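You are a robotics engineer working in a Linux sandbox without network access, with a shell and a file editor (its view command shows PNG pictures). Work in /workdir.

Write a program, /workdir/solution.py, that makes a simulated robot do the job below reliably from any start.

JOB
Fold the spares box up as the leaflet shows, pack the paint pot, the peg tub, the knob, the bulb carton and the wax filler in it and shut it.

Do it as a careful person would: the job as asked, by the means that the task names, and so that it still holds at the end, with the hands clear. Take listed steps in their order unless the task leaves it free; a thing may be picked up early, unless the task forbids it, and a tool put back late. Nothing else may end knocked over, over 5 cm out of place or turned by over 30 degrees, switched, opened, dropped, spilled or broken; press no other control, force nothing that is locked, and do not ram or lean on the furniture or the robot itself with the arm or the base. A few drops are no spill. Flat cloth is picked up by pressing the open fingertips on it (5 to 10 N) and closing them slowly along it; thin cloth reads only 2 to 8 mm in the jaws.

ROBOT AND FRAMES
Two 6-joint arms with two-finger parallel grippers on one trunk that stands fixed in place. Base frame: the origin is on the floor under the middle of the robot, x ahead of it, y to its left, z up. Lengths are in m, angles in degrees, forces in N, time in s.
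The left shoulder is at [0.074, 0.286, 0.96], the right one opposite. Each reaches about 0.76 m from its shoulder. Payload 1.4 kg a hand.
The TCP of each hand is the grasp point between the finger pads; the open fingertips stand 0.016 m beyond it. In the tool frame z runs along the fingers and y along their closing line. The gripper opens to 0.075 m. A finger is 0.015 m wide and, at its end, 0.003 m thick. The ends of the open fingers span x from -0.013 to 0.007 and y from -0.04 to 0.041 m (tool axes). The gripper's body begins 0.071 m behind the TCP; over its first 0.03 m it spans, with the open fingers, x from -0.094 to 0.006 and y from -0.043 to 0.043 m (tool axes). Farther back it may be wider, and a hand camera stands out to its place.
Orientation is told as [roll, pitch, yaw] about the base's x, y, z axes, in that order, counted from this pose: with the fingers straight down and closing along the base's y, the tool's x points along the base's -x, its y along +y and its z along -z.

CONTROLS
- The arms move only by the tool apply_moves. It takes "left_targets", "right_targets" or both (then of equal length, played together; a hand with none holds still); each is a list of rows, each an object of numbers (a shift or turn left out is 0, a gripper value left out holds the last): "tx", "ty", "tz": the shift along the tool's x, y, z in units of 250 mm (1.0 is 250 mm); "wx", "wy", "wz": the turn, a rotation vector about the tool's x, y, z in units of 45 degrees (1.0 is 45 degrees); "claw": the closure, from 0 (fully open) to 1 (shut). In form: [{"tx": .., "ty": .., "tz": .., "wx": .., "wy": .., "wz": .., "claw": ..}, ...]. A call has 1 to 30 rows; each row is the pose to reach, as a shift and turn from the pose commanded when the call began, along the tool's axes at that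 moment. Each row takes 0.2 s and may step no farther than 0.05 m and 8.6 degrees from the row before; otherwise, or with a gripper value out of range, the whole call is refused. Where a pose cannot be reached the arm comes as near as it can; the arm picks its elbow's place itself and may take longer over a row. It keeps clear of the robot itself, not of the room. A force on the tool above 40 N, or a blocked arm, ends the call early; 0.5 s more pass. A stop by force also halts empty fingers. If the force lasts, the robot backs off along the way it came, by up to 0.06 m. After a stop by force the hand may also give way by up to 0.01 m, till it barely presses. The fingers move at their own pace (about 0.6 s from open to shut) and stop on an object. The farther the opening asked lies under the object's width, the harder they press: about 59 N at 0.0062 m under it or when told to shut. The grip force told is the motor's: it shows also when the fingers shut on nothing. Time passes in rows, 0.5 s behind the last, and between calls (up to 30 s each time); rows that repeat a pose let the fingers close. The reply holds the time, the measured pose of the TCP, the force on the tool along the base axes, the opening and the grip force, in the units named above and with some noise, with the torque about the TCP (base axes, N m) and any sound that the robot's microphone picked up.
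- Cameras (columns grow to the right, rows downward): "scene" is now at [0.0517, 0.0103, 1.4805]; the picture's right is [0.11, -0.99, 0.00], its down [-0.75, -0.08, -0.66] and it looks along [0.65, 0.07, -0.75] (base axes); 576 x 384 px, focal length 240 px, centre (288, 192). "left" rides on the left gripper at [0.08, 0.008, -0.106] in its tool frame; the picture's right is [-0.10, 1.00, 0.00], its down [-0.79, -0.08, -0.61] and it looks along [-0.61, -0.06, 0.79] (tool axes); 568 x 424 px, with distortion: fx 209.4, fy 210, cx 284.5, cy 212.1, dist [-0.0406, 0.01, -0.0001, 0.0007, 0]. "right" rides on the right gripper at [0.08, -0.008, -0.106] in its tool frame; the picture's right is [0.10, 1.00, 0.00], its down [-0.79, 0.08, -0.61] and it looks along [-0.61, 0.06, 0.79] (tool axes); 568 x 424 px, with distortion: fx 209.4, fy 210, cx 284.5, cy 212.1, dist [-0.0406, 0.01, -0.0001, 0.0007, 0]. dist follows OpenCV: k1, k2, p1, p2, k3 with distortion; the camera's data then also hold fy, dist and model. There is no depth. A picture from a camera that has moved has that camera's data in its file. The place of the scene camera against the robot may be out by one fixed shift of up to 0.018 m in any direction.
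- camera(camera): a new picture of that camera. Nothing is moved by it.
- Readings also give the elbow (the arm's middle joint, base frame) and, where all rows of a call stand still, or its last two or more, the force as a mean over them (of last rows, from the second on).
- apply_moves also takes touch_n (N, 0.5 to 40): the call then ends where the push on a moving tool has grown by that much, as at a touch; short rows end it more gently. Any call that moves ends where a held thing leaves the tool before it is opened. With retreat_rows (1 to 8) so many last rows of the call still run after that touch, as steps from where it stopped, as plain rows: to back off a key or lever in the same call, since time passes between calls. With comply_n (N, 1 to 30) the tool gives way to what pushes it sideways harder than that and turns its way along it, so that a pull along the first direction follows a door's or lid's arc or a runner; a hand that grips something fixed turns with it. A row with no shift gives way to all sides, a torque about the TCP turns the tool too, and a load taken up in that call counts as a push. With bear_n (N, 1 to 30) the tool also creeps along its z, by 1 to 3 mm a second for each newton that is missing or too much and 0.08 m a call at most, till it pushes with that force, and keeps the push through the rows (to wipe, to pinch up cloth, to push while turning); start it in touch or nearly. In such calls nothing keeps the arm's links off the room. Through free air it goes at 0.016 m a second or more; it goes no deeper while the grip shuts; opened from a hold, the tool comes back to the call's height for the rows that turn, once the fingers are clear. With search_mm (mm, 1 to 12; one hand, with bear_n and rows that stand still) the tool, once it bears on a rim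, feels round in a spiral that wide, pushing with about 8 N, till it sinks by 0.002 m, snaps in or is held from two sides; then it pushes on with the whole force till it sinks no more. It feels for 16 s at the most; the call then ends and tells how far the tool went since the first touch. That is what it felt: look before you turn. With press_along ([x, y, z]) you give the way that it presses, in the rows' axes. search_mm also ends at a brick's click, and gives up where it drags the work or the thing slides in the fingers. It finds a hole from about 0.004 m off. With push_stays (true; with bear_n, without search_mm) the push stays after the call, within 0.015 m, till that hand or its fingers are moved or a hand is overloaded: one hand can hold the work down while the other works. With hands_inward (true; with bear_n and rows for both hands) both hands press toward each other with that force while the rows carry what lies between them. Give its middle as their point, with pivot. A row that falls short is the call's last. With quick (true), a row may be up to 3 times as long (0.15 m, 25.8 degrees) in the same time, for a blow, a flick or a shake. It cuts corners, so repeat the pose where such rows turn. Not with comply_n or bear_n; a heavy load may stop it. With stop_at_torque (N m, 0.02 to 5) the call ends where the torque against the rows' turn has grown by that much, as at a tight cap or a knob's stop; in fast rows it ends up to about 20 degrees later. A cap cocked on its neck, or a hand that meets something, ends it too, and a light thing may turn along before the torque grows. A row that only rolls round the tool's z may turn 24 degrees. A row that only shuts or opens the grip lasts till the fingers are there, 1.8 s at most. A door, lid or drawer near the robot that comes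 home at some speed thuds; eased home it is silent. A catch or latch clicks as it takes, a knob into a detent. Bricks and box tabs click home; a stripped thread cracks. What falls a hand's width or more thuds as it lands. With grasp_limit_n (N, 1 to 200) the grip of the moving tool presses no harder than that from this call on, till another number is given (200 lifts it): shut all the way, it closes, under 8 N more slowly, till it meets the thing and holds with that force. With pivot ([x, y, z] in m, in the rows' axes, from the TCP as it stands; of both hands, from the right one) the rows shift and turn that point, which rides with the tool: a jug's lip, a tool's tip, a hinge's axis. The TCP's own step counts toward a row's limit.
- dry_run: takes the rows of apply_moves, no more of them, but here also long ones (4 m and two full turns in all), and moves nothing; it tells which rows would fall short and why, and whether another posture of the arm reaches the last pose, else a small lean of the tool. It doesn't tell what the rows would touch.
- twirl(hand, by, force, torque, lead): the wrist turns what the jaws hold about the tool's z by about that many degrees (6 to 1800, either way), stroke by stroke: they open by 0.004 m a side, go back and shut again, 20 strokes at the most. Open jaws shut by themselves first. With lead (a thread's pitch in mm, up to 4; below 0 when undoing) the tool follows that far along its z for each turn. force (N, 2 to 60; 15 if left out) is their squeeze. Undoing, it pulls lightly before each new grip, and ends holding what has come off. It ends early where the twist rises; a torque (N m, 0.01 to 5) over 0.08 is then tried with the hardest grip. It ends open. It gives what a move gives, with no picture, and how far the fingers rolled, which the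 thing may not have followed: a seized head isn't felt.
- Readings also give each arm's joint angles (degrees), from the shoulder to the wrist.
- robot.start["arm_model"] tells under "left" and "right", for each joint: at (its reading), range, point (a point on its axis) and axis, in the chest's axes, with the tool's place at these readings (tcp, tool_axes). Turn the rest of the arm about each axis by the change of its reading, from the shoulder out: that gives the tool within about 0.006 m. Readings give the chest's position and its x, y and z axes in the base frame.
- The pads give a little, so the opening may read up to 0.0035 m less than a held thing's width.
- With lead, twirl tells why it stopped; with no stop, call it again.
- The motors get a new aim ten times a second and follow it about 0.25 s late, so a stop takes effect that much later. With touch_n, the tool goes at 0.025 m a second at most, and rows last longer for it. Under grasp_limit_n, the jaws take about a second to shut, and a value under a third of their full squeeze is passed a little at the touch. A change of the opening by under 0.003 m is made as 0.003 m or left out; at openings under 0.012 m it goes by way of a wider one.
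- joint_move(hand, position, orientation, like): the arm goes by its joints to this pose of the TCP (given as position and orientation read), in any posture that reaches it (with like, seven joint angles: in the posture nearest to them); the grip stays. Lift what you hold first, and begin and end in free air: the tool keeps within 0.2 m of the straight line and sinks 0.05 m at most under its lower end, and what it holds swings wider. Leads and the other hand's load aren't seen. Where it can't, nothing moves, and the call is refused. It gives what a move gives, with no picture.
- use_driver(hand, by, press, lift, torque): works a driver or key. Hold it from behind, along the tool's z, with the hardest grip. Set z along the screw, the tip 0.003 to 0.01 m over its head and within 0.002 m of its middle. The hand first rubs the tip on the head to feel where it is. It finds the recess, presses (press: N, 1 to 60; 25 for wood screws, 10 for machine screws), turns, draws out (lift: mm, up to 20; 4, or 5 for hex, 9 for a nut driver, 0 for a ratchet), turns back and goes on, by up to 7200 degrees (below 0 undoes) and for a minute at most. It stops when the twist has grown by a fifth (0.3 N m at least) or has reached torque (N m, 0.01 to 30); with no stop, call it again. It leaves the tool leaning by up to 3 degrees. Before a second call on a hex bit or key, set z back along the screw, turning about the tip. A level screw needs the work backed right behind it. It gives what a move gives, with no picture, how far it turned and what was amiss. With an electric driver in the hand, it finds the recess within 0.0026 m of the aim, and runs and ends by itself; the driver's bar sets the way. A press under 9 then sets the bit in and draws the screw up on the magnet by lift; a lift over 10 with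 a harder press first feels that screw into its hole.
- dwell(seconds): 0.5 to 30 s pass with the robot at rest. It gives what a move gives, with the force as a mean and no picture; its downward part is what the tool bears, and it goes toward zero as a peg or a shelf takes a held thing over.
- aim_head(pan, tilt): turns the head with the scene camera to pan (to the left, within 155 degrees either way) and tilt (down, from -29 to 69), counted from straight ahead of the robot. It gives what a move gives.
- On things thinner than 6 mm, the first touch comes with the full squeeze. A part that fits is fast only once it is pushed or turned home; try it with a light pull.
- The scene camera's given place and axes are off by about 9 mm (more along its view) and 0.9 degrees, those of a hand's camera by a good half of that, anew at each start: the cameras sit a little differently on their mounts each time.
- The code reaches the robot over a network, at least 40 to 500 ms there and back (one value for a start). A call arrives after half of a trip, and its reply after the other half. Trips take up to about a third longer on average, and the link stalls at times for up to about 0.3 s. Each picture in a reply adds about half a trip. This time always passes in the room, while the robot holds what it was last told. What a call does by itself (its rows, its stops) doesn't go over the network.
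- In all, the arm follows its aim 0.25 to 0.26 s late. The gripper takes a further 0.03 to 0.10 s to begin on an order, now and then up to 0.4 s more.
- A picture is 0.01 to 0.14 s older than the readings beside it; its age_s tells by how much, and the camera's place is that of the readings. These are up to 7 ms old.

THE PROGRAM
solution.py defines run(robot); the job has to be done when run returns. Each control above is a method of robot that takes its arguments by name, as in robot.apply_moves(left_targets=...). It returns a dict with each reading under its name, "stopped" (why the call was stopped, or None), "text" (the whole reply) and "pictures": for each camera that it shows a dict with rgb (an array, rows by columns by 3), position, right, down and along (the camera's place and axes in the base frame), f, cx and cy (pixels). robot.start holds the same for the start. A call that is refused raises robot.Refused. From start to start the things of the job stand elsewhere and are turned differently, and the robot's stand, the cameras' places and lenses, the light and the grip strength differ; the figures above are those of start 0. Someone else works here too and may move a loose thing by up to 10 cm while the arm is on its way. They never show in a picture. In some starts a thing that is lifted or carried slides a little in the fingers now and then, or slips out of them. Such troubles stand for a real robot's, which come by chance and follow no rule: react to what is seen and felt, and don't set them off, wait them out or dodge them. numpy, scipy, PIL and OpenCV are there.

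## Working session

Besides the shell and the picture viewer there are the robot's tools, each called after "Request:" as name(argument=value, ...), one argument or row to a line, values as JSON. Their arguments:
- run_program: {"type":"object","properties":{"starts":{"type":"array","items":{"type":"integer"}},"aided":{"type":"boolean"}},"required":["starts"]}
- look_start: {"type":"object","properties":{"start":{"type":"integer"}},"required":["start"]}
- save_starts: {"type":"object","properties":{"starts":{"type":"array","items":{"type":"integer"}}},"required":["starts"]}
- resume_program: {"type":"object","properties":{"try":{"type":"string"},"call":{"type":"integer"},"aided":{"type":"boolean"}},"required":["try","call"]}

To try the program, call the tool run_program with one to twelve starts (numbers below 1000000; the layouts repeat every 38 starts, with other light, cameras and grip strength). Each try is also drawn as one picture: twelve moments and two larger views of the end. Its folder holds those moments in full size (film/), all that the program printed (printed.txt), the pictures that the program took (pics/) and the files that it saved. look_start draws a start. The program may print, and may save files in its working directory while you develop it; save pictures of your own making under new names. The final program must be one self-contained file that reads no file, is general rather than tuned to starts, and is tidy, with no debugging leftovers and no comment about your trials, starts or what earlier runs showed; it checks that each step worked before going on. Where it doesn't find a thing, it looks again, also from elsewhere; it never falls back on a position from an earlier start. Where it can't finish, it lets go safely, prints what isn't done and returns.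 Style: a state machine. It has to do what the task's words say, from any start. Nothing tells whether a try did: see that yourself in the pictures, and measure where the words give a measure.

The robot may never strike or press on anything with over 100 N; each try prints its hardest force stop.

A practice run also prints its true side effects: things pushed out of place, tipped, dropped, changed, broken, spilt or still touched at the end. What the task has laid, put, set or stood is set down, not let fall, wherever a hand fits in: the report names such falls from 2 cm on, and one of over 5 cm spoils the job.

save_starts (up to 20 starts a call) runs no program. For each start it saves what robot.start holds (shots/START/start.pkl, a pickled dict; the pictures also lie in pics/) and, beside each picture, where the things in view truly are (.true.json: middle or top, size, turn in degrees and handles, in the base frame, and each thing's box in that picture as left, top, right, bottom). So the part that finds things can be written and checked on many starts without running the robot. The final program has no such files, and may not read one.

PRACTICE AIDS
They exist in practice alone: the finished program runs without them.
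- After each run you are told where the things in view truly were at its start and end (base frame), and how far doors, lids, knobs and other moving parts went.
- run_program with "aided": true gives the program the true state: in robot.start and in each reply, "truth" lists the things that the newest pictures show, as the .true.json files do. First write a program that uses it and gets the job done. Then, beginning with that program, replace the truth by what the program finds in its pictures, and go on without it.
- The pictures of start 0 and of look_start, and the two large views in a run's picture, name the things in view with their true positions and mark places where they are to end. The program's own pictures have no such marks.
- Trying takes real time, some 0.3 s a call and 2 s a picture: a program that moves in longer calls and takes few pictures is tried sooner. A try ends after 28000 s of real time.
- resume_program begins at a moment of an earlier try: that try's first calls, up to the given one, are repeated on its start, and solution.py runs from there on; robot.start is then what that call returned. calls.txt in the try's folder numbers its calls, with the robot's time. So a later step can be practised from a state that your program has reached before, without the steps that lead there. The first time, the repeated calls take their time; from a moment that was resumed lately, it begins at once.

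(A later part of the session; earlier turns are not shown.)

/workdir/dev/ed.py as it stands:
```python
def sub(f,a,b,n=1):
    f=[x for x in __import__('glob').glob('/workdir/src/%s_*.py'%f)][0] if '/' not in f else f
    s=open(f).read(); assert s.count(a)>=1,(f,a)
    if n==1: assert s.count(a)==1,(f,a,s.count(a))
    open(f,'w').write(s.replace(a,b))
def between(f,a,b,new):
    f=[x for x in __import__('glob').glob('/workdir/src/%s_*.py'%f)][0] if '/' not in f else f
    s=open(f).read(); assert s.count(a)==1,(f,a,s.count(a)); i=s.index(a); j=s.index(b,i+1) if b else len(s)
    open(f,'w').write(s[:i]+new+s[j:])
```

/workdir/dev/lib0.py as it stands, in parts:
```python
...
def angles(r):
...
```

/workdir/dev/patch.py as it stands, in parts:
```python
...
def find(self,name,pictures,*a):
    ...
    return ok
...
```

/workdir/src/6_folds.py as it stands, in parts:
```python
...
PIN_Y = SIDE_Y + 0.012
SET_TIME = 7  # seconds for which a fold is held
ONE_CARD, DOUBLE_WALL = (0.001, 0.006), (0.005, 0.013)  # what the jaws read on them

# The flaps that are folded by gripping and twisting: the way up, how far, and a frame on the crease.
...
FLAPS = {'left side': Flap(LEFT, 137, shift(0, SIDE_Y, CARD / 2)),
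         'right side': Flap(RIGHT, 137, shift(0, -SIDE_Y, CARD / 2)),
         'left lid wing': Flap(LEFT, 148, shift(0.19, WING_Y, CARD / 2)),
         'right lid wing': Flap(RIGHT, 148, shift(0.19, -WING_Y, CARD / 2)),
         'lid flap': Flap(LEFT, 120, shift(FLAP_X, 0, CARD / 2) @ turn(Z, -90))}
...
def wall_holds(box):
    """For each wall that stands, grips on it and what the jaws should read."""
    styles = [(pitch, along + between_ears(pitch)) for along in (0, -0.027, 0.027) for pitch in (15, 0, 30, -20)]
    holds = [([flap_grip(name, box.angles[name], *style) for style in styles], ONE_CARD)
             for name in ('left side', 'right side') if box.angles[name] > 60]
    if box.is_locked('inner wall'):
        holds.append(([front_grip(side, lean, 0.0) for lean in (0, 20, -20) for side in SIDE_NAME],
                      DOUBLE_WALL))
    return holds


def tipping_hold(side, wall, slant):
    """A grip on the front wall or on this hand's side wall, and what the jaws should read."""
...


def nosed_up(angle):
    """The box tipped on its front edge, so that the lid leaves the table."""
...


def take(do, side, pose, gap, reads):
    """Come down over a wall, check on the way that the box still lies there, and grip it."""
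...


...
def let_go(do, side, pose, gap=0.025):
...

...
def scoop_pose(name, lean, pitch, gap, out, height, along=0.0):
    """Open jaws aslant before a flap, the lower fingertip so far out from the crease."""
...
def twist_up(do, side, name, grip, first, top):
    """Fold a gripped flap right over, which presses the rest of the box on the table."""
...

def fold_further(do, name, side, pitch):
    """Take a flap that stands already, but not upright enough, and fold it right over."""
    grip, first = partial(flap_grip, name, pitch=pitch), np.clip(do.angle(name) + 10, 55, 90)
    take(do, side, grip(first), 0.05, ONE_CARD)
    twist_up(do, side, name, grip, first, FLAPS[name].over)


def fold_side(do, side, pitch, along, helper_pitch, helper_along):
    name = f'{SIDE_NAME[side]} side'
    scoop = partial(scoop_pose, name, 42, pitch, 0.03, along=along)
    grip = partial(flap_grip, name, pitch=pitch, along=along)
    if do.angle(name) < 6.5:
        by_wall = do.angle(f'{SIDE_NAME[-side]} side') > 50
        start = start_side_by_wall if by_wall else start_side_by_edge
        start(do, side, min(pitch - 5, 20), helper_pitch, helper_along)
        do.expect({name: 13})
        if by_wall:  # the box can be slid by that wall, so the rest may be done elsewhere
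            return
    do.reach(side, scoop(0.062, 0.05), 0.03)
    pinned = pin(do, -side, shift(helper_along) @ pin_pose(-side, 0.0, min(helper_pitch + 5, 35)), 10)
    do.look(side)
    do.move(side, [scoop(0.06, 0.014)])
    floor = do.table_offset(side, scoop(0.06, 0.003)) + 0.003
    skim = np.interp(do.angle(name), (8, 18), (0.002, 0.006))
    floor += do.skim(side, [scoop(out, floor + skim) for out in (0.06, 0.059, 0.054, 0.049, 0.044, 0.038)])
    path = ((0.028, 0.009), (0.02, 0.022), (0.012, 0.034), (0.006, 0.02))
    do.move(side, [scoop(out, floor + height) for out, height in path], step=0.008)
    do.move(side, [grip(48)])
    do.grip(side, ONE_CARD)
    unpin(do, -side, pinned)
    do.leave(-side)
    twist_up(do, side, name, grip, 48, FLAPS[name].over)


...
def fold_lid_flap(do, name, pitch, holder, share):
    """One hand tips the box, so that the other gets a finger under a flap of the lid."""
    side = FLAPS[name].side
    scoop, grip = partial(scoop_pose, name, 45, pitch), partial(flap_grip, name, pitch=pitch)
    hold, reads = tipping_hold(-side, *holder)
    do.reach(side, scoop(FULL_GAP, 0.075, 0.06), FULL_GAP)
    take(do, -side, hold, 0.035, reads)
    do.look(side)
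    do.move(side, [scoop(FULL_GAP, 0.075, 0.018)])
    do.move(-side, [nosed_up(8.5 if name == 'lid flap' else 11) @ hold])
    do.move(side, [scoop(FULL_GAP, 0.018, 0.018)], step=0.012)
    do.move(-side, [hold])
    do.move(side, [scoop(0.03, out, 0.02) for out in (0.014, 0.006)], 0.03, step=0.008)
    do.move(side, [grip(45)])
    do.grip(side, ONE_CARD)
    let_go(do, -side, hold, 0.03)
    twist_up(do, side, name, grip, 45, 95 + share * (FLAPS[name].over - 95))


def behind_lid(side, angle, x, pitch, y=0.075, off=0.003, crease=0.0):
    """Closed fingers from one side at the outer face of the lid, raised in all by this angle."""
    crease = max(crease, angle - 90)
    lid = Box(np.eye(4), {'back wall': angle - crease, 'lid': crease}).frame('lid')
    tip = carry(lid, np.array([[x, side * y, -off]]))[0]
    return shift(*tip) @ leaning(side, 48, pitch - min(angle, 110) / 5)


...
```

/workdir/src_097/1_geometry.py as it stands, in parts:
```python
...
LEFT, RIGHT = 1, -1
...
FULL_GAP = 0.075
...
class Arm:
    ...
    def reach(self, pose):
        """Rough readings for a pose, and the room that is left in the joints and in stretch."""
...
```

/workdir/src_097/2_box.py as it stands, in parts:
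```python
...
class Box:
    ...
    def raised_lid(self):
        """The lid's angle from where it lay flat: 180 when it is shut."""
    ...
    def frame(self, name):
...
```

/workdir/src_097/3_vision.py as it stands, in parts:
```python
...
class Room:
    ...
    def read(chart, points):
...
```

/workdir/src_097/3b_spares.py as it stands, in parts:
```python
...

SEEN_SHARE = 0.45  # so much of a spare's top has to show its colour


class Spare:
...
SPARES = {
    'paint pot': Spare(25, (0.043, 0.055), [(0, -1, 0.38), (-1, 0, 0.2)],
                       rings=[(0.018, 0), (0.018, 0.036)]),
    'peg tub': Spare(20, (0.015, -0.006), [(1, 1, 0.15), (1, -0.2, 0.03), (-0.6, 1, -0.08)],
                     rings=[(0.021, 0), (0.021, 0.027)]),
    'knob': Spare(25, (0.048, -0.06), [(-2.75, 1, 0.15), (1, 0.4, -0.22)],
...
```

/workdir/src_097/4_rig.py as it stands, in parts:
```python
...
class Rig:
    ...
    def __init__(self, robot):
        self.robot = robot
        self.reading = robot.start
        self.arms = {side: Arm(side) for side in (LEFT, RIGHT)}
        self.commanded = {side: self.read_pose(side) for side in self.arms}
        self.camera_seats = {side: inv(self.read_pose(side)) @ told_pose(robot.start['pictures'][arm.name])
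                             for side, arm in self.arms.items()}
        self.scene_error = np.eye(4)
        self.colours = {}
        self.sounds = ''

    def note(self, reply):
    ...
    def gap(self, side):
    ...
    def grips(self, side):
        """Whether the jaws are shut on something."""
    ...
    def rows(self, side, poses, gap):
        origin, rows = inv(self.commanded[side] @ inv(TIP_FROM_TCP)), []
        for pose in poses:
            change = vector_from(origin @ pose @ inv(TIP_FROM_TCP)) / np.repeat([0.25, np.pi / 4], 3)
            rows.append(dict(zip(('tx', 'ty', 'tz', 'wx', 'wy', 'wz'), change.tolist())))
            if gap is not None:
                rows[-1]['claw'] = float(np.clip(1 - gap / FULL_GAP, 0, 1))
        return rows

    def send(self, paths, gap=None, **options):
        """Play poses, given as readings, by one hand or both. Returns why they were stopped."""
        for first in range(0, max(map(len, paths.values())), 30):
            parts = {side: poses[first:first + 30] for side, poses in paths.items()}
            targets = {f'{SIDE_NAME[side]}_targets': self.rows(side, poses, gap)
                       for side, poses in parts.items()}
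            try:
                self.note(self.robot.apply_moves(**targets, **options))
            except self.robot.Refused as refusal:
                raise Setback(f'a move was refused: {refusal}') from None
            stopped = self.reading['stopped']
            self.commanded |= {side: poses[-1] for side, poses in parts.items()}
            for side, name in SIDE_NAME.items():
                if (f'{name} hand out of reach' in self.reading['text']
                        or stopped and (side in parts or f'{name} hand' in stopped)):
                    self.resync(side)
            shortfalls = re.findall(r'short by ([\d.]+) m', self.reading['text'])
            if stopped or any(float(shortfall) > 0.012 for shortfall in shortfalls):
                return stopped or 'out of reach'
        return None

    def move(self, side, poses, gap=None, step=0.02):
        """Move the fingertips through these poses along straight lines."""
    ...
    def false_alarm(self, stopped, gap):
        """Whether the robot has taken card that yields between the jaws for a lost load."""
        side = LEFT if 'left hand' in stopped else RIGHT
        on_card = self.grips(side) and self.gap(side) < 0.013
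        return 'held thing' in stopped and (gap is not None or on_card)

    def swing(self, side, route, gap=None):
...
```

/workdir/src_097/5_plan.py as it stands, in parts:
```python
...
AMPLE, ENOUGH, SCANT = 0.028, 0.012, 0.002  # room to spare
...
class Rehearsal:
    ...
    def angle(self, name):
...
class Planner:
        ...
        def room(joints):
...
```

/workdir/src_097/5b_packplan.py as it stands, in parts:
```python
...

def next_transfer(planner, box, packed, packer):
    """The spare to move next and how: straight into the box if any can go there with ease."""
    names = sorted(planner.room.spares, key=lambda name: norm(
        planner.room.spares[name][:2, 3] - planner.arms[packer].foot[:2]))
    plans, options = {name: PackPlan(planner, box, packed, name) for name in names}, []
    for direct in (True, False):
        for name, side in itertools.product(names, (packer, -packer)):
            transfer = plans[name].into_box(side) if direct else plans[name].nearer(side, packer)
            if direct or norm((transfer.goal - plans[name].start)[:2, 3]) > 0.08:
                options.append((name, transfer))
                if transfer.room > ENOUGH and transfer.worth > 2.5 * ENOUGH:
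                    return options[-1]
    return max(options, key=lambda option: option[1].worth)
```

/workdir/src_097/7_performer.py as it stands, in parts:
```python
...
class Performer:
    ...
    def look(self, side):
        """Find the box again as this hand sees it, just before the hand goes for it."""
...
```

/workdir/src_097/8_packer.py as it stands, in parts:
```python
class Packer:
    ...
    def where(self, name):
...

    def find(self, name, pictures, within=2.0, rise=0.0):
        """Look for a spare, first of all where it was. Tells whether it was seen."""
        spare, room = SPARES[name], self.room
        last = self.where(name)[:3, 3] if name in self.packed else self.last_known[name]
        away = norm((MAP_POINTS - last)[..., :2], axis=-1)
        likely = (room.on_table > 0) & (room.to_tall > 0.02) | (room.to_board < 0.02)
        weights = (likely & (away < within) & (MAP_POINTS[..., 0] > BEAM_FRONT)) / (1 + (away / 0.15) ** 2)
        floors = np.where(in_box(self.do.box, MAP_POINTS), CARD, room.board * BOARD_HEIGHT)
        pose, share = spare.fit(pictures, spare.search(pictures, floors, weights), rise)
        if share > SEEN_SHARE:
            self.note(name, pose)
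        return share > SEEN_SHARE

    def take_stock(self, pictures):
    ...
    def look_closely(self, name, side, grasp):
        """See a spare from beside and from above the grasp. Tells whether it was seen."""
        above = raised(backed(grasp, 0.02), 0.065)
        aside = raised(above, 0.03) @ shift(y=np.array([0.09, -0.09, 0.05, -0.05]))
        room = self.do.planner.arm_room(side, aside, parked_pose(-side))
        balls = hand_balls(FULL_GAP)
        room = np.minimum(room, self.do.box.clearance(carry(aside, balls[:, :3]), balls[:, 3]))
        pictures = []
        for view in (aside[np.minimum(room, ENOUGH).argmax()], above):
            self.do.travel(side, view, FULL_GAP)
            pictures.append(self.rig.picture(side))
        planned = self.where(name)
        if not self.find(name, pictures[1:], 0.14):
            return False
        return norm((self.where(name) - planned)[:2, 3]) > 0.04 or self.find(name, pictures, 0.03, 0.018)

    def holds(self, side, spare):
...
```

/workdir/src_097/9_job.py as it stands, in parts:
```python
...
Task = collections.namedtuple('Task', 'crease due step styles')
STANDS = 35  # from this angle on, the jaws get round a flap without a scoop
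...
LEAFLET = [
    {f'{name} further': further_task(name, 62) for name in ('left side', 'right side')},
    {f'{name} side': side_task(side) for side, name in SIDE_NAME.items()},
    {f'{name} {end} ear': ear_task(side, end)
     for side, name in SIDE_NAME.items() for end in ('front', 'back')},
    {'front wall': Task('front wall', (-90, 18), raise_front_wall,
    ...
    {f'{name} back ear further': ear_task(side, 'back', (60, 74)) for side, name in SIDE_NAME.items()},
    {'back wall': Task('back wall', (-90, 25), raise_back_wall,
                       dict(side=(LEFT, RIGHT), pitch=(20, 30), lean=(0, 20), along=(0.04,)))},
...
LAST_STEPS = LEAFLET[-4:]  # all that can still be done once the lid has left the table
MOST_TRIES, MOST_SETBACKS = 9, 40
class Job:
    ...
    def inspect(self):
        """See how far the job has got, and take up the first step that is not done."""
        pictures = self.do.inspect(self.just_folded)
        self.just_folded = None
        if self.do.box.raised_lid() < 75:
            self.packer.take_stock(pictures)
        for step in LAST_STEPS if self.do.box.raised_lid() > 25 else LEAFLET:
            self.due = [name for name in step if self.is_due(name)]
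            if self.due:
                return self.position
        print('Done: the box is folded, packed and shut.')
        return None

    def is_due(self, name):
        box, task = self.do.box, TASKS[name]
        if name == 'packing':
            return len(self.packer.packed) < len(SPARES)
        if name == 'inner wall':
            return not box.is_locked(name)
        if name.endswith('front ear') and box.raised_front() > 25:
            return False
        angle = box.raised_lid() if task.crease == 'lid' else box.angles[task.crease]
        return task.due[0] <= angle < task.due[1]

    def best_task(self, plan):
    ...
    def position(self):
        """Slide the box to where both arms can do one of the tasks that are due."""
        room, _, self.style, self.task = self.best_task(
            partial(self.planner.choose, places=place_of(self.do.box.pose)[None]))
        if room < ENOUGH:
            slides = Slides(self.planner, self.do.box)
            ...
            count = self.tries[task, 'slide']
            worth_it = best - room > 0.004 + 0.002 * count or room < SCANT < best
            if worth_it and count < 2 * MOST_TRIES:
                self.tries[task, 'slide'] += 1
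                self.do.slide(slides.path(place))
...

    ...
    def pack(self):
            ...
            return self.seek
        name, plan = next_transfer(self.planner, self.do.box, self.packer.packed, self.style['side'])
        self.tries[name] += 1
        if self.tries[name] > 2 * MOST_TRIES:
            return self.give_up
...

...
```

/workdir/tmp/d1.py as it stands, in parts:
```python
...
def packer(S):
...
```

```bash
cd /workdir; cat src/2_box.py; cat dev/patch.py
```

```text
# ---------------------------------------------------------------------------------------------
# The box: flat panels on creases
# ---------------------------------------------------------------------------------------------

CARD = 0.0028
SIDE_Y, EAR_X, WALL_X, LID_X, FLAP_X, WING_Y = 0.1065, 0.0731, 0.0766, 0.1237, 0.267, 0.1018
EDGE_Y = 0.1537
SIDE_NAME = {LEFT: 'left', RIGHT: 'right'}


def both_halves(half):
    return half + [(x, -y) for x, y in reversed(half)]


def blank_panels():
    """Rows of name, parent, a point on the crease, the crease's axis and the flat outline."""
    rows = [
        ('floor', None, (0, 0), Z, both_halves([(-WALL_X, SIDE_Y), (WALL_X, SIDE_Y)])),
        ('front wall', 'floor', (-WALL_X, 0), Y, both_halves([(-0.1236, 0.107), (-WALL_X, 0.107)])),
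        ('wall top', 'front wall', (-0.1236, 0), Y,
         both_halves([(-0.1304, 0.1035), (-0.1236, 0.1035)])),
        ('inner wall', 'wall top', (-0.1304, 0), Y,
         both_halves([(-0.1765, 0.101), (-0.1304, 0.1035)])),
        ('back wall', 'floor', (WALL_X, 0), -Y, both_halves([(WALL_X, 0.107), (LID_X, 0.107)])),
        ('lid', 'back wall', (LID_X, 0), -Y, both_halves([(LID_X, WING_Y), (FLAP_X, WING_Y)])),
        ('lid flap', 'lid', (FLAP_X, 0), -Y, both_halves([(FLAP_X, 0.0965), (0.3056, 0.087)]))]
    for side, name in SIDE_NAME.items():
        for part, parent, (x, y), axis, outline in (
                ('side', 'floor', (0, SIDE_Y), side * X,
                 [(-EAR_X, SIDE_Y), (-EAR_X, EDGE_Y), (EAR_X, EDGE_Y), (EAR_X, SIDE_Y)]),
                ('front ear', f'{name} side', (-EAR_X, 0), Y,
                 [(-0.134, 0.11), (-0.134, 0.142), (-0.1144, 0.1518), (-EAR_X, 0.1518),
                  (-EAR_X, 0.11)]),
                ('back ear', f'{name} side', (EAR_X, 0), -Y,
                 [(EAR_X, 0.11), (EAR_X, 0.1518), (0.1076, 0.1518), (0.126, 0.142), (0.126, 0.11)]),
                ('lid wing', 'lid', (0, WING_Y), side * X,
                 [(0.1283, WING_Y), (0.1326, 0.115), (0.144, 0.126), (0.171, 0.141),
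                  (0.244, 0.141), (0.2594, WING_Y)])):
            outline = [(u, side * v) for u, v in outline][::side]
            rows.append((f'{name} {part}', parent, (x, side * y), axis, outline))
    return rows


class Blank:
    """The cut of the blank, with points along the panels' edges for matching to pictures."""

    def __init__(self):
        self.names, parents, points, axes, outlines = zip(*blank_panels())
        self.parents = [None if name is None else self.names.index(name) for name in parents]
        self.pivots = np.array([(x, y, CARD / 2) for x, y in points])
        self.axes = np.array(axes)
        self.carried_by = np.eye(len(self.names), dtype=bool)
        self.borders = np.tile([0.0, 0.0, -1.0], (len(self.names), 6, 1))
        self.corners, edges = [], []
        for panel, outline in enumerate(outlines):
            if panel:
                self.carried_by[panel] |= self.carried_by[self.parents[panel]]
            corners = np.array([(x, y, CARD / 2) for x, y in outline])
            self.corners.append(corners)
            for k, (start, end) in enumerate(zip(corners, np.roll(corners, -1, 0))):
                outward = np.cross(Z, unit(end - start))
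                self.borders[panel, k] = [*outward[:2], -outward @ start]
                count = int(norm(end - start) / 0.006)
                edges += [(panel, start + (end - start) * (i + 0.5) / count, outward)
                          for i in range(count)]
        self.edge_panels, self.edge_points, self.edge_outward = map(np.array, zip(*edges))

    def beyond(self, flat):
        """How far points (panels, points, 3), each in its panel's frame, are outside of it."""
        lines = self.borders
        return (flat[..., :2] @ np.swapaxes(lines[..., :2], 1, 2) + lines[:, None, :, 2]).max(-1)


BLANK = Blank()
TRAY = {'front wall': 90, 'wall top': 79, 'inner wall': 100.5, 'left side': 89, 'right side': 89,
        'left front ear': 90, 'right front ear': 90}  # as they lock when the tabs click home
TUCKED = {'lid flap': 88, 'left lid wing': 88, 'right lid wing': 88, 'left back ear': 90,
          'right back ear': 90}
SHUT = TUCKED | {'back wall': 88, 'lid': 93}


class Box:
    """Where the box lies and how far each crease is folded."""

    def __init__(self, pose, angles=None):
        self.pose = pose
        self.angles = dict.fromkeys(BLANK.names, 0.0) | (angles or {})

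    def changed(self, angles=None, pose=None):
        return Box(self.pose if pose is None else pose, self.angles | (angles or {}))

    def raised_lid(self):
        """The lid's angle from where it lay flat: 180 when it is shut."""
        return self.angles['back wall'] + self.angles['lid']

    def raised_front(self):
        """The same for the far end of the front wall's flap."""
        return sum(self.angles[name] for name in ('front wall', 'wall top', 'inner wall'))

    def is_locked(self, name):
        """Whether a crease is held by other panels, and mostly hidden by them."""
        if name in TRAY:
            return abs(self.angles['inner wall'] - TRAY['inner wall']) < 0.1
        return name in TUCKED and self.raised_lid() > 160

    def frames(self):
        """For each panel, the pose that takes it from the flat blank to where it is."""
        frames = [self.pose]
        for panel, name in list(enumerate(BLANK.names))[1:]:
            fold = turn(BLANK.axes[panel], self.angles[name], BLANK.pivots[panel])
            frames.append(frames[BLANK.parents[panel]] @ fold)
        return np.array(frames)

    def frame(self, name):
        return self.frames()[BLANK.names.index(name)]

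    def edges(self):
        """Points on the panels' edges, the way out of the panel there, and its normal."""
        frames = self.frames()[BLANK.edge_panels]
        points = carry(frames, BLANK.edge_points[:, None])[:, 0]
        outward = np.einsum('nij,nj->ni', frames[:, :3, :3], BLANK.edge_outward)
        return points, outward, frames[:, :3, 2]

    def clearance(self, middles, radii):
        """How far balls (..., balls, 3) are from the card."""
        flat = carry(inv(self.frames()), middles.reshape(-1, 3))
        apart = np.hypot(np.maximum(BLANK.beyond(flat), 0), flat[..., 2] - CARD / 2).min(0)
        return (apart.reshape(middles.shape[:-1]) - radii - CARD / 2).min(-1)

    def first_hit(self, eye, points):
        """The panel that each ray from the eye through a point meets first (-1: none), and
        how far along the way to that point."""
        to_flat = inv(self.frames())
        origin = carry(to_flat, eye[None])
        rays = carry(to_flat, points) - origin
        along = (CARD / 2 - origin[..., 2]) / (rays[..., 2] + 1e-12)
        inside = BLANK.beyond(origin + rays * along[..., None]) < CARD / 2
        along = np.where(inside & (along > 0), along, np.inf)
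        nearest = along.min(0)
        return np.where(np.isfinite(nearest), along.argmin(0), -1), nearest


def in_box(box, points):
    return (abs(carry(inv(box.pose), points)[..., :2]) < [WALL_X, SIDE_Y]).all(-1)


# ======================= DEV PATCH =======================
import builtins, pickle, time, base64, zlib, traceback
_LOG=open('log.txt','w')
def print(*a): builtins.print(*a,file=_LOG); _LOG.flush()
SHORT={'left side':'LS','right side':'RS','left front ear':'LFE','right front ear':'RFE','left back ear':'LBE','right back ear':'RBE','front wall':'FW','wall top':'WT','inner wall':'IW','back wall':'BW','lid':'LID','lid flap':'TK','left lid wing':'LW','right lid wing':'RW'}
class D: pics=0; n=0; truth={}; G=None; looks=[]; job=None; last={}; t=0
class Proxy:
    def __init__(s,r): s._r=r; s.start=r.start; s.Refused=r.Refused
    def __getattr__(s,k):
        f=getattr(s._r,k)
        def g(**kw):
            D.n+=1; r=f(**kw); D.t=r.get('t',D.t)
            if k=='camera':
                for t in r.get('truth') or []: D.truth[t['name']]=dict(t,call=D.n)
                D.pics+=1; open('piclist.txt','a').write('%d %s\n'%(D.n,kw['camera']))
            else:
                x=[l for l in r['text'].split('\n') if l.strip() and not l.startswith(('left_','right_','chest','head','t:','left joints','right joints','stopped in','stops so far'))]
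                if r.get('stopped') or x: print('  #%d'%D.n,k,r.get('stopped') or '',' / '.join(x)[:260])
            return r
        return g
def true_box(since):
    T={k:v for k,v in D.truth.items() if v['call']>since}
    if 'spares box' not in T: return None,{},0
    b=T['spares box']; A=[(0,0)]; B=[b['centre'][:2]]
    for n,p in (('left side',(0,.1065)),('right side',(0,-.1065)),('front wall',(-.0766,0)),('back wall',(.0766,0))):
        if 'spares box '+n in T: A.append(p); B.append(T['spares box '+n]['pivot'][:2])
    A,B=np.array(A),np.array(B); yaw=b['yaw']+90
    if len(A)>2 and b['tilt']<3:
        a,c=A-A.mean(0),B-B.mean(0); yaw=np.degrees(np.arctan2((a[:,0]*c[:,1]-a[:,1]*c[:,0]).sum(),(a*c).sum()))
    P=placed(0,0,yaw); P[:2,3]=B.mean(0)-P[:2,:2]@A.mean(0)
    return (P if D.G is None else D.G@P),{k[11:]:v['now'] for k,v in T.items() if 'now' in v},b['tilt']
def fp(p): return '(%.3f %.3f %.1f)'%tuple(place_of(p))
def snap(tag='',always=True):
    n=D.n; D.job.rig.robot.camera(camera='scene'); P,A,tilt=true_box(n)
    ch={k:v for k,v in A.items() if abs(v-D.last.get(k,0))>2}; D.last.update(ch)
    mv=P is not None and distance_between(place_of(P),D.last.get('P',np.zeros(3)))>.004
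    if mv: D.last['P']=place_of(P)
    if always or ch or mv: print('  #%d'%D.n,tag,fp(P) if mv else '','tilt %d'%tilt if tilt else '',' '.join('%s=%.0f'%(SHORT[k],v) for k,v in ch.items()))
_pic=Rig.picture
def picture(self,side=None):
    p=_pic(self,side); p.call=D.n; p.index=D.pics-1; p.side=side; return p
Rig.picture=picture
def watch(name):
    f=getattr(Performer,name)
    def g(self,*a,**k):
        before=self.box; n=D.n; pics=[]; op=self.rig.picture; err=None; t0=time.process_time()
        self.rig.picture=lambda side=None:(pics.append(op(side)),pics[-1])[1]
        try: out=f(self,*a,**k)
        except Setback as e: err=e; out=None
        finally: del self.rig.picture
        if not pics:
            if err: raise err
            return out
        P,A,tilt=true_box(pics[0].call-1)
        D.looks.append(dict(kind=name,args=a,before=(before.pose,before.angles),after=(self.box.pose,self.box.angles),truth=(P,A,tilt),hands={s:(self.rig.pose(s),self.rig.gap(s),self.rig.joints(s)) for s in (1,-1)},
            pics=[dict(call=p.call,index=p.index,side=p.side,pose=p.pose,colours=p.colours,f=p.focal[0],fy=p.focal[1],cx=p.centre[0],cy=p.centre[1],dist=p.distortion) for p in pics]))
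        pickle.dump(D.looks,open('looks.pkl','wb'))
        if P is None: print(' %s #%d'%(name,D.n),fp(self.box.pose),' '.join('%s=%.0f'%(SHORT[k],v) for k,v in self.box.angles.items() if k!='floor' and abs(v-before.angles[k])>3),err or '')
        else:
            d=(place_of(self.box.pose)-place_of(P))*[1e3,1e3,1]
            if name=='inspect' or err or abs(d).max()>3 or any(abs(self.box.angles[k]-v)>5 for k,v in A.items()): print(' %s #%d'%(name,D.n),fp(P),'err %.0f %.0f %.1f'%tuple(d),'tilt %d'%tilt if tilt else '',' '.join('%s=%.0f%s'%(SHORT[k],v,'(%+.0f)'%(self.box.angles[k]-v) if abs(self.box.angles[k]-v)>3 else '') for k,v in A.items() if abs(v-D.last.get(k,0))>2 or abs(self.box.angles[k]-v)>5),err or '')
            D.last.update(A); D.last['P']=place_of(P)
            if OPT.get('truth'):
                self.box=Box(P if OPT['truth']>1 or err or abs(d).max()>6 else self.box.pose,before.angles|A); err=None
        if err: raise err
        return out
    setattr(Performer,name,g)
watch('look'); watch('inspect')
def trace(name):
    f=getattr(Performer,name)
    def g(self,side,*a,**k):
        try: return f(self,side,*a,**k)
        finally:
            if OPT.get('snap') and (OPT['snap']==1 or any(w==D.job.task or w in D.job.task for w in OPT['snap'].split(','))):
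                r=self.rig; e=(inv(self.box.pose)@r.pose(side))[:3,3]-(inv(self.box.pose)@r.aim(side))[:3,3]; fr=traceback.extract_stack()[-2]
                snap('%s %s:%d %s lag%s g%.0f F%s'%(name,fr.name[:10],fr.lineno%100,'LR'[side<0],np.int32(np.round(e*1e3)),r.gap(side)*1e3,np.int32(r.reading[r.arms[side].name+'_contact_force'])),norm(e)>.008 and name=='move' or name in('grip','jaws') and .004<r.gap(side)<.02)
    setattr(Performer,name,g)
for _n in ('move','grip','push','jaws'): trace(_n)
_send=Rig.send; D.moves=[]
def send(self,paths,gap=None,**k):
    out=_send(self,paths,gap,**k)
    for side in paths: n=self.arms[side].name; D.moves.append((D.n,side,self.commanded[side],self.read_pose(side),self.reading[n+'_contact_force'],self.reading[n+'_ft_torque']))
    return out
Rig.send=send
def save_state(job,state):
    r=job.rig; S=dict(state=state,n=D.n,G=D.G,rig={k:v for k,v in r.__dict__.items() if k not in('robot','reading','arms','picture')},arms={s:a.__dict__ for s,a in r.arms.items()},room=job.room.__dict__,box=(job.do.box.pose,job.do.box.angles),
        job={k:v for k,v in job.__dict__.items() if k not in('rig','room','planner','do','packer')},packed=job.packer.packed,last=job.packer.last_known)
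    open('state_%03d.pkl'%D.n,'wb').write(zlib.compress(pickle.dumps(S)))
def stage(name):
    f=getattr(Job,name)
    def g(self):
        if name in('position','inspect','fold') or name.startswith(('pack','shut','pick')): save_state(self,name)
        if name in ('fold',): print('== %s #%d t=%.0f'%(self.task,D.n,D.t),fp(self.do.box.pose),*(self.style or {}).values())
        elif name not in('inspect','position'): print('== %s #%d t=%.0f'%(name,D.n,D.t))
        if name=='position' and OPT.get('until') in self.due: return None
        if name=='fold' and OPT.get('once') and D.last.get('folded'): return None
        if name=='fold': D.last['folded']=1
        out=f(self)
        if name=='fold' and OPT.get('once'): self.do.inspect(); return None
        if name=='survey':
            P=true_box(0)[0]
            if P is not None: D.G=None; D.G=self.do.box.pose@inv(true_box(0)[0]); print('gauge',fp(D.G))
        return out
    g.__name__=name; setattr(Job,name,g)
for _n in [k for k,v in vars(Job).items() if callable(v) and v.__code__.co_argcount==1]: stage(_n)
_find=Packer.find
def find(self,name,pictures,*a):
    ok=_find(self,name,pictures,*a); t=D.truth.get(name); hand=pictures[0].side
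    if t and t['call']>=pictures[0].call and ok and D.G is not None:
        c=carry(D.G,np.array([t['centre']])-[0,0,.74+SPARES[name].height/2])[0]; P=self.where(name); d=(P[:3,3]-c)*1e3
        y=wrap(place_of(P)[2]-t['yaw']-place_of(D.G)[2],180)*(not SPARES[name].round)
        if len(pictures)>1 or norm(d)>18: print('  find',name,len(pictures),hand,'err %.0f %.0f %.0f, %.0f'%(*d,y),'tilt %d'%t['tilt'] if t['tilt'] else '')
    elif not ok and (hand or t and t['call']>=pictures[0].call): print('  not seen',name,len(pictures),hand,'#%d'%D.n)
    return ok
Packer.find=find
_tr=Packer.transfer
def transfer(self,name,plan):
    v=plan.hold[:3,2]; print('  %s %s room %.0f worth %.0f head %d tilt %.0f %.0f'%(name,'LR'[plan.side<0],plan.room*1e3,plan.worth*1e3,plan.heading,*np.degrees(np.arcsin(v[:2]))),fp(self.where(name)),'->',fp(inv(self.do.box.pose)@plan.goal)); return _tr(self,name,plan)
Packer.transfer=transfer
_ch=Planner.best_place
def best_place(self,step,styles,box,slides):
    r=_ch(self,step,styles,box,slides)
    print('  choose',*getattr(step,'keywords',{}).values(),'room %.0f'%(r[0]*1e3),'(%.3f %.3f %.0f)'%tuple(r[1]),*(r[2] or {}).values())
    return r
Planner.best_place=best_place
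MOST_SETBACKS=OPT.get('setbacks',MOST_SETBACKS)
def run(robot):
    try:
        if STATE:
            S=pickle.loads(zlib.decompress(base64.b64decode(STATE))); job=D.job=Job.__new__(Job); r=job.rig=Rig.__new__(Rig); r.robot=Proxy(robot); r.sounds=''; r.__dict__.update(S['rig']); r.arms={s:Arm(s) for s in (1,-1)}
            for s in r.arms: r.arms[s].__dict__.update(S['arms'][s])
            D.G=S['G']; D.n=S['n']; r.wait(.5); job.room=Room.__new__(Room); job.room.__dict__=dict(tall=S['room']['to_tall']<0)|S['room']; job.planner=Planner(r,job.room); job.do=Performer(r,job.planner,Box(*S['box'])); job.__dict__.update(S['job']); job.tries['setbacks']=0
            job.packer=Packer(job.do); job.packer.packed=S.get('packed',{}); job.packer.last_known=S['last']
            if not isinstance(job.room.spares,dict): job.room.spares={n:shift(*c[:2],.012) for n,c in zip(SPARES,job.room.spares)}
            if 'experiment' in globals(): save_state(job,S['state']); return experiment(job,job.do,r)
            job.run(getattr(job,OPT.get('state',S['state'])))
        else:
            job=D.job=Job(Proxy(robot)); job.run(job.survey)
    except Exception: print(traceback.format_exc()[-1500:])
    finally: pickle.dump(D.moves,open('moves.pkl','wb')); print('END #%d t=%.0f cpu=%.0f'%(D.n,D.t,time.process_time()))
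```

```bash
cd /workdir; cat > tmp/e1.py <<'EOF'
exec(open('/workdir/dev/ed.py').read())
sub('4',"""        self.colours = {}
        self.sounds = ''
""","""        self.asked_gaps = dict.fromkeys(self.arms, FULL_GAP)
        self.colours = {}
        self.sounds = ''
""")
sub('4',"""        for first in range(0, max(map(len, paths.values())), 30):
""","""        if gap is not None:
            self.asked_gaps |= dict.fromkeys(paths, gap)
        for first in range(0, max(map(len, paths.values())), 30):
""")
sub('4',"""        on_card = self.grips(side) and self.gap(side) < 0.013
        return 'held thing' in stopped and (gap is not None or on_card)
""","""        unloaded = gap is not None or self.asked_gaps[side] > 0
        on_card = self.grips(side) and self.gap(side) < 0.013
        return 'held thing' in stopped and (unloaded or on_card)
""")
sub('6','''def fold_further(do, name, side, pitch):
    """Take a flap that stands already, but not upright enough, and fold it right over."""
    grip, first = partial(flap_grip, name, pitch=pitch), np.clip(do.angle(name) + 10, 55, 90)
    take(do, side, grip(first), 0.05, ONE_CARD)
''','''def sprung_up(box, name):
    """How a flap has been carried up from its place in the flat blank by a lid that is ajar."""
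    ajar = 'lid' in name and box.raised_lid() > CREASED
    return inv(box.pose) @ box.frame('lid') if ajar else np.eye(4)


def fold_further(do, name, side, pitch):
    """Take a flap that stands already, but not upright enough, and fold it right over."""
    grip, first = partial(flap_grip, name, pitch=pitch), np.clip(do.angle(name) + 10, 55, 90)
    take(do, side, sprung_up(do.box, name) @ grip(first), 0.05, ONE_CARD)
''')
sub('6',"""SET_TIME = 7  # seconds for which a fold is held
""","""SET_TIME = 7  # seconds for which a fold is held
CREASED = 6.5  # a panel that rests above this angle has a soft crease
""")
sub('6',"if do.angle(name) < 6.5:","if do.angle(name) < CREASED:")
between('6',"    side = FLAPS[name].side\n    scoop, grip = partial(scoop_pose, name, 45, pitch)","def behind_lid",'''    def scoop(gap, out, height):
        return lid @ scoop_pose(name, 45, pitch, gap, out, height)

    side, lid = FLAPS[name].side, sprung_up(do.box, name)
    grip = partial(flap_grip, name, pitch=pitch)
    hold, reads = tipping_hold(-side, *holder)
    do.reach(side, scoop(FULL_GAP, 0.075, 0.06), FULL_GAP)
    take(do, -side, hold, 0.035, reads)
    do.look(side)
    do.move(side, [scoop(FULL_GAP, 0.075, 0.018)])
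    do.move(-side, [nosed_up(8.5 if name == 'lid flap' else 11) @ hold])
    do.move(side, [scoop(FULL_GAP, 0.018, 0.018)], step=0.012)
    do.move(-side, [hold])
    do.move(side, [scoop(0.03, out, 0.02) for out in (0.014, 0.006)], 0.03, step=0.008)
    do.move(side, [lid @ grip(45)])
    do.grip(side, ONE_CARD)
    let_go(do, -side, hold, 0.03)
    twist_up(do, side, name, grip, 45, 95 + share * (FLAPS[name].over - 95))


''')
sub('9',"""        for step in LAST_STEPS if self.do.box.raised_lid() > 25 else LEAFLET:
""","""        late = any(self.tries[name] for name in ('back wall', *SPARES))
        for step in LAST_STEPS if late and self.do.box.raised_lid() > 25 else LEAFLET:
""")
sub('9',"""        return task.due[0] <= angle < task.due[1]
""","""        if task.crease in SIDES and angle < CREASED:  # a side that has been begun comes first
            return not any(CREASED <= box.angles[side] < STANDS for side in SIDES)
        return task.due[0] <= angle < task.due[1]
""")
sub('9',"for name in ('left side', 'right side')},","for name in SIDES},")
sub('6',"for name in ('left side', 'right side') if box","for name in SIDES if box")
sub('2',"SIDE_NAME = {LEFT: 'left', RIGHT: 'right'}\n","SIDE_NAME = {LEFT: 'left', RIGHT: 'right'}\nSIDES = ('left side', 'right side')\n")
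sub('9',"""            worth_it = best - room > 0.004 + 0.002 * count or room < SCANT < best
            if worth_it and count < 2 * MOST_TRIES:
""","""            worthwhile = 0.002 + 0.0005 * count if room < SCANT < best else 0.004 + 0.002 * count
            if best - room > worthwhile and count < 2 * MOST_TRIES:
""")
sub('9',"""        name, plan = next_transfer(self.planner, self.do.box, self.packer.packed, self.style['side'])
""","""        name, plan = next_transfer(self.planner, self.do.box, self.packer.packed,
                                   self.style['side'], self.tries)
""")
sub('5b',"def next_transfer(planner, box, packed, packer):","def next_transfer(planner, box, packed, packer, tries):")
sub('5b',"""    names = sorted(planner.room.spares, key=lambda name: norm(
        planner.room.spares[name][:2, 3] - planner.arms[packer].foot[:2]))
""","""    spares, foot = planner.room.spares, planner.arms[packer].foot
    names = sorted(spares, key=lambda name: (tries[name] // 2, norm((spares[name][:3, 3] - foot)[:2])))
""")
sub('8',"def find(self, name, pictures, within=2.0, rise=0.0):","def find(self, name, pictures, within=2.0, rise=0.0, least=SEEN_SHARE):")
sub('8',"""        if share > SEEN_SHARE:
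            self.note(name, pose)
        return share > SEEN_SHARE
""","""        if share > least:
            self.note(name, pose)
        return share > least
""")
sub('8',"""        if not self.find(name, pictures[1:], 0.14):
            return False
        return norm((self.where(name) - planned)[:2, 3]) > 0.04 or self.find(name, pictures, 0.03, 0.018)
""","""        seen = self.find(name, pictures[1:], 0.14)
        if seen and norm((self.where(name) - planned)[:2, 3]) > 0.04:
            return True
        return self.find(name, pictures, 0.03 if seen else 0.012, 0.018, FAINT_SHARE)
""")
sub('3b',"SEEN_SHARE = 0.45  # so much of a spare's top has to show its colour\n","SEEN_SHARE = 0.45  # so much of a spare's top has to show its colour\nFAINT_SHARE = 0.15  # or so much, where it has just been seen: close by, glare pales it\n")
sub('/workdir/dev/patch.py',"r.sounds=''; r.__dict__","r.sounds=''; r.asked_gaps={1:.075,-1:.075}; r.__dict__")
EOF
python3 tmp/e1.py; grep -n next_transfer tmp/*.py dev/*.py | head; cat tmp/d1.py; ls runs 2>/dev/null | tail -3; ls -d */ ; cat dev/lg; grep -ho "BW=[0-9]*" */097*/log.txt | sort | uniq -c | sort -k2 -t= -n | head -40 | tr '\n' ' '
```

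```text
tmp/e1.py:77:sub('9',"""        name, plan = next_transfer(self.planner, self.do.box, self.packer.packed, self.style['side'])
tmp/e1.py:78:""","""        name, plan = next_transfer(self.planner, self.do.box, self.packer.packed,
tmp/e1.py:81:sub('5b',"def next_transfer(planner, box, packed, packer):","def next_transfer(planner, box, packed, packer, tries):")
"""close looks at spares in pack phases -> tmp/close.pkl"""
exec(open('dev/bench.py').read())
import json,zlib,types
def load(run):
    d='runs/'+run; calls=[l.split() for l in open(d+'/piclist.txt')]
    F=[f for f in sorted(glob.glob(d+'/pics/*.png'),key=lambda f:int(os.path.basename(f).split('_')[0])) if '/000_' not in f][-len(calls):]
    return {int(c):(cam,f) for (c,cam),f in zip(calls,F)}
def mkpic(S,cam,f):
    data=json.load(open(f[:-3]+'json')); data=dict(data,rgb=cv2.imread(f)[:,:,::-1])
    rig=Rig.__new__(Rig); rig.__dict__.update(S['rig']); rig.arms={s:Arm(s) for s in (1,-1)}
    for s in rig.arms: rig.arms[s].__dict__.update(S['arms'][s])
    rig.reading={'left_finger_gap':.075,'right_finger_gap':.075}; rig.robot=types.SimpleNamespace(camera=lambda camera:{'pictures':{camera:data}})
    return rig.picture({'left':1,'right':-1,'scene':None}[cam])
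def cases(pat):
    for d in sorted(glob.glob('runs/'+pat)):
        run=d[5:]; L=open(d+'/log.txt').read().split('\n'); P=load(run); k=int(run.split('start')[1])%38; seen=collections.Counter()
        T={t['name']:t for f in glob.glob('shots/%d/pics/*.true.json'%k) for t in (lambda j:j if isinstance(j,list) else j['things'])(json.load(open(f)))}
        for a,b in zip(L,L[1:]):
            m=re.match(r'== pack #(\d+)',a); n=next((n for n in SPARES if b.startswith('  '+n+' ')),None)
            if not(m and n): continue
            c=int(m[1]); seen[n]+=1
            if seen[n]>3: continue
            S=pickle.loads(zlib.decompress(open(d+'/state_%03d.pkl'%c,'rb').read())); ps=[P[q] for q in sorted(P) if q>c][:2]
            if len(ps)<2 or ps[1][0]=='scene' or n not in T: continue
            true=placed(0,0,T[n]['yaw']); true[:3,3]=np.array(T[n]['centre'])-[0,0,.74+SPARES[n].height/2]; true=S['G']@true
            yield dict(run=run,call=c,name=n,S=S,ps=ps,true=true)
def packer(S):
    room=Room.__new__(Room); room.__dict__=dict(S['room'],spares=dict(S['room']['spares'])); pk=Packer.__new__(Packer); pk.room=room; pk.packed=dict(S['packed']); pk.last_known=dict(S['last']); pk.do=types.SimpleNamespace(box=Box(*S['box'])); return pk
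if __name__=='__main__':
    rows=[]
    for c in itertools.chain(cases('089*'),cases('097*')):
        n=c['name']; sp=SPARES[n]; pk=packer(c['S']); pics_=[mkpic(c['S'],*p) for p in c['ps']]
        if n not in pk.room.spares or norm((pk.where(n)-c['true'])[:2,3])>.03: continue
        shares=[]; f=sp.fit
        def g(*a): r=f(*a); shares.append(r[1]); return r
        sp.fit=g; ok=pk.find(n,pics_[1:],.14); e1=(pk.where(n)-c['true'])[:3,3]*1e3; ok2=pk.find(n,pics_,.03,.018); e2=(pk.where(n)-c['true'])[:3,3]*1e3; del sp.fit
        rows.append((n,c['run'],c['call'],shares,e1,e2))
    for n in SPARES:
        R=[r for r in rows if r[0]==n]; sh=np.array([r[3] for r in R]); e=np.array([r[5] for r in R])
        print(n,len(R),'share min %.2f med %.2f'%(sh.min(),np.median(sh)),'err med %.1f max %.1f'%(np.median(norm(e[:,:2],axis=1)),norm(e[:,:2],axis=1).max()),'dz',np.percentile(e[:,2],[0,50,100]).round(0))
        for r in R:
            if min(r[3])<.55 or norm(r[5][:2])>6 or abs(r[5][2])>6: print('   ',r[1],r[2],np.round(r[3],2),np.int32(r[4]),np.int32(r[5]))
097_start86
097_start87
097_start89
dev/
pics/
runs/
shots/
src/
src_089/
src_097/
start0/
tmp/
#!/bin/bash
for d in runs/$1*; do echo "--- $d"; sed -n "${2:-1},${3:-\$}p" $d/log.txt; done
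      1 BW=1       1 BW=2       4 BW=3       2 BW=5       3 BW=6       1 BW=10       1 BW=14       1 BW=15       1 BW=19       2 BW=22       4 BW=38      10 BW=40       6 BW=41       1 BW=46       4 BW=87       1 BW=88       7 BW=90 
```

```bash
cd /workdir; python3 - <<'EOF'
exec(open('/workdir/dev/ed.py').read())
sub('9',"Task('back wall', (-90, 25)","Task('back wall', (-90, 29)")
sub('/workdir/tmp/d1.py',"ok2=pk.find(n,pics_,.03,.018)","ok2=pk.find(n,pics_,.03 if ok else .012,.018,FAINT_SHARE)")
EOF
dev/build; python3 tmp/d1.py; dev/build resume=097_start77:893 once=1 snap=inner; cat dev/build | head -30
```

```text
paint pot 17 share min 0.76 med 0.89 err med 2.5 max 5.3 dz [-1.  1.  4.]
peg tub 20 share min 0.19 med 1.00 err med 4.1 max 8.4 dz [-0.  4.  9.]
    089_start40 685 [1.09 0.85] [-6 -1  0] [-6 -1  0]
    089_start45 781 [1.09 1.11] [-6  0  0] [-4  6  9]
    089_start64 726 [0.96 1.07] [-3  0  0] [-6  2  4]
    097_start109 734 [1.  1.1] [1 0 0] [-2  0  7]
    097_start85 767 [0.19 0.96] [ 2 -2  0] [-3  0  3]
    097_start85 778 [0.21 0.93] [ 3 -2  0] [-3 -2  2]
    097_start85 789 [0.22 1.2 ] [ 2 -3  0] [-4  0  5]
    097_start86 803 [1.   1.09] [2 0 0] [-2 -2  6]
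    097_start87 770 [1.03 1.06] [-2  0  0] [-6 -1  6]
    097_start89 842 [0.98 1.07] [2 3 0] [-2  1  7]
knob 20 share min 0.29 med 0.78 err med 3.7 max 7.1 dz [2. 5. 8.]
    089_start62 680 [0.74 0.76] [ 0 -1  0] [-4 -2  7]
    097_start84 685 [0.32 0.32] [-2 -3  0] [-5  0  3]
    097_start84 696 [0.29 0.29] [-3 -3  0] [-5  2  4]
    097_start84 707 [0.33 0.33] [-3 -3  0] [-5  3  6]
    097_start85 883 [0.74 0.78] [-1 -2  0] [-5 -4  5]
    097_start89 772 [0.84 0.88] [1 0 0] [-2  0  6]
bulb carton 17 share min 0.68 med 0.94 err med 4.1 max 6.8 dz [-1.  2.  7.]
    097_start86 755 [0.68 1.1 ] [-2  2  0] [-3  5  1]
    097_start89 795 [1.06 1.02] [0 0 0] [-2  0  7]
wax filler 19 share min 0.35 med 0.97 err med 4.1 max 12.9 dz [-3.  2.  6.]
    089_start40 612 [0.78 1.19] [-4  0  0] [-6 -1  4]
    089_start43 921 [0.65 0.98] [-9 -8  0] [-7 -2  2]
    089_start64 863 [0.35 0.71] [ 3 -2  0] [-3  0  0]
    089_start64 874 [0.77 0.53] [-3 -3  0] [-2 -1 -1]
    097_start110 661 [0.8  0.98] [-6  9  0] [-7 10  1]
/workdir/runs/097_start77/state_893.pkl fold
#!/usr/bin/env python3
"""dev/build [final] [key=value ...] [resume=RUN:CALL] [exp=file]"""
import sys,glob,base64
src=''.join(open(f).read() for f in sorted(glob.glob('/workdir/src/[0-9]*.py')))
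if sys.argv[1:]!=['final']:
    opt={k:(int(v) if v.lstrip('-').isdigit() else v) for k,v in (a.split('=') for a in sys.argv[1:])}; st=''
    if 'resume' in opt:
        r,c=opt['resume'].split(':'); d=sorted(glob.glob('/workdir/runs/%s*'%r))[0]; c=int(c); import pickle,zlib
        f=max((int(f.split('_')[-1][:-4]),f) for f in glob.glob(d+'/state_*.pkl') if int(f.split('_')[-1][:-4])<=c)[1]; S=pickle.loads(zlib.decompress(open(f,'rb').read()))
        for n,side,C,*_ in pickle.load(open(d+'/moves.pkl','rb')):
            if S['n']<n<=c: S['rig']['commanded'][side]=C
        S['n']=c; st=base64.b64encode(zlib.compress(pickle.dumps(S))).decode(); print(f,S['state'])
    src+='\nOPT=%r\n'%opt+open('/workdir/dev/patch.py').read()+(open(opt['exp']).read() if 'exp' in opt else '')+'\nSTATE=%r\n'%st
compile(src,'s','exec'); open('/workdir/solution.py','w').write(src)
```

Request:
resume_program(
  try="097_start77",
  call=893,
  aided=true,
)

```text
start 77: the program ran to its end; ended at 1807 s after 101 calls; force stops 0; side effects: none; picture: runs/098_start77/film.png
truly, at the start (base frame, m): spares box middle [0.437, 0.2, 0.741], turned -83.0 degrees; paint pot middle [0.531, -0.011, 0.77], turned -34.0 degrees; spares box inside top [0.439, 0.2, 0.743], turned -83.0 degrees; peg tub middle [0.588, -0.076, 0.765], turned -34.0 degrees; knob middle [0.482, -0.083, 0.766], turned -34.0 degrees; bulb carton middle [0.533, -0.154, 0.768], turned -26.0 degrees; wax filler middle [0.441, -0.18, 0.762], turned -39.0 degrees; spares box front wall middle [0.338, 0.187, 0.741], turned to -0.0 degrees (shut 90.0, open 0.0); spares box wall top middle [0.311, 0.184, 0.741], turned to -0.0 degrees (shut 90.0, open 0.0); spares box inner wall middle [0.285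, 0.181, 0.741], turned to 0.0 degrees (shut 90.0, open 0.0); spares box right front ear middle [0.352, 0.058, 0.741], turned to -0.0 degrees (shut 90.0, open 0.0); spares box right side middle [0.454, 0.071, 0.741], turned to 0.0 degrees (shut 90.0, open 0.0); spares box left front ear middle [0.319, 0.316, 0.741], turned to -0.0 degrees (shut 90.0, open 0.0); spares board middle [0.514, -0.111, 0.746], turned -34.0 degrees; spares box left side middle [0.421, 0.329, 0.741], turned to 0.0 degrees (shut 90.0, open 0.0); spares box back wall middle [0.537, 0.213, 0.741], turned to -0.0 degrees (shut 90.0, open 0.0)
truly, at the end (base frame, m): spares box middle [0.414, 0.14, 0.741], turned -69.0 degrees; paint pot middle [0.538, -0.015, 0.77], turned -36.0 degrees; spares box inside top [0.416, 0.14, 0.743], turned -69.0 degrees; peg tub middle [0.593, -0.082, 0.765], turned -36.0 degrees; knob middle [0.487, -0.086, 0.766], turned -36.0 degrees; bulb carton middle [0.536, -0.158, 0.768], turned -28.0 degrees; wax filler middle [0.443, -0.181, 0.762], turned -41.0 degrees; spares box left side middle [0.376, 0.24, 0.765], turned to 88.7 degrees (shut 90.0, open 0.0); spares box left back ear middle [0.457, 0.243, 0.766], turned to 81.2 degrees (shut 90.0, open 0.0); spares box wall top middle [0.345, 0.114, 0.789], turned to 80.0 degrees (shut 90.0, open 0.0); spares box left lid wing middle [0.557, 0.322, 0.746], turned to 1.3 degrees (shut 90.0, open 0.0)
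truly, parts that move: spares box front wall turns from 90 (shut) to 0 (open) degrees: -0 at the start, -0 to 91 on the way, 89.5 at the end; spares box wall top turns from 90 (shut) to 0 (open) degrees: -0 at the start, -0 to 98.6 on the way, 80 at the end; spares box inner wall turns from 90 (shut) to 0 (open) degrees: 0 at the start, 0 to 110.7 on the way, 99 at the end; spares box right front ear turns from 90 (shut) to 0 (open) degrees: -0 at the start, -1.5 to 139.4 on the way, 89.6 at the end; spares box right side turns from 90 (shut) to 0 (open) degrees: 0 at the start, -0.1 to 135.4 on the way, 88.7 at the end; spares box left front ear turns from 90 (shut) to 0 (open) degrees: -0 at the start, -1 to 138.5 on the way, 89.6 at the end; spares box left side turns from 90 (shut) to 0 (open) degrees: 0 at the start, -0.1 to 135 on the way, 88.7 at the end; spares box back wall turns from 90 (shut) to 0 (open) degrees: -0 at the start, -0.4 to 18 on the way, 3.3 at the end
```

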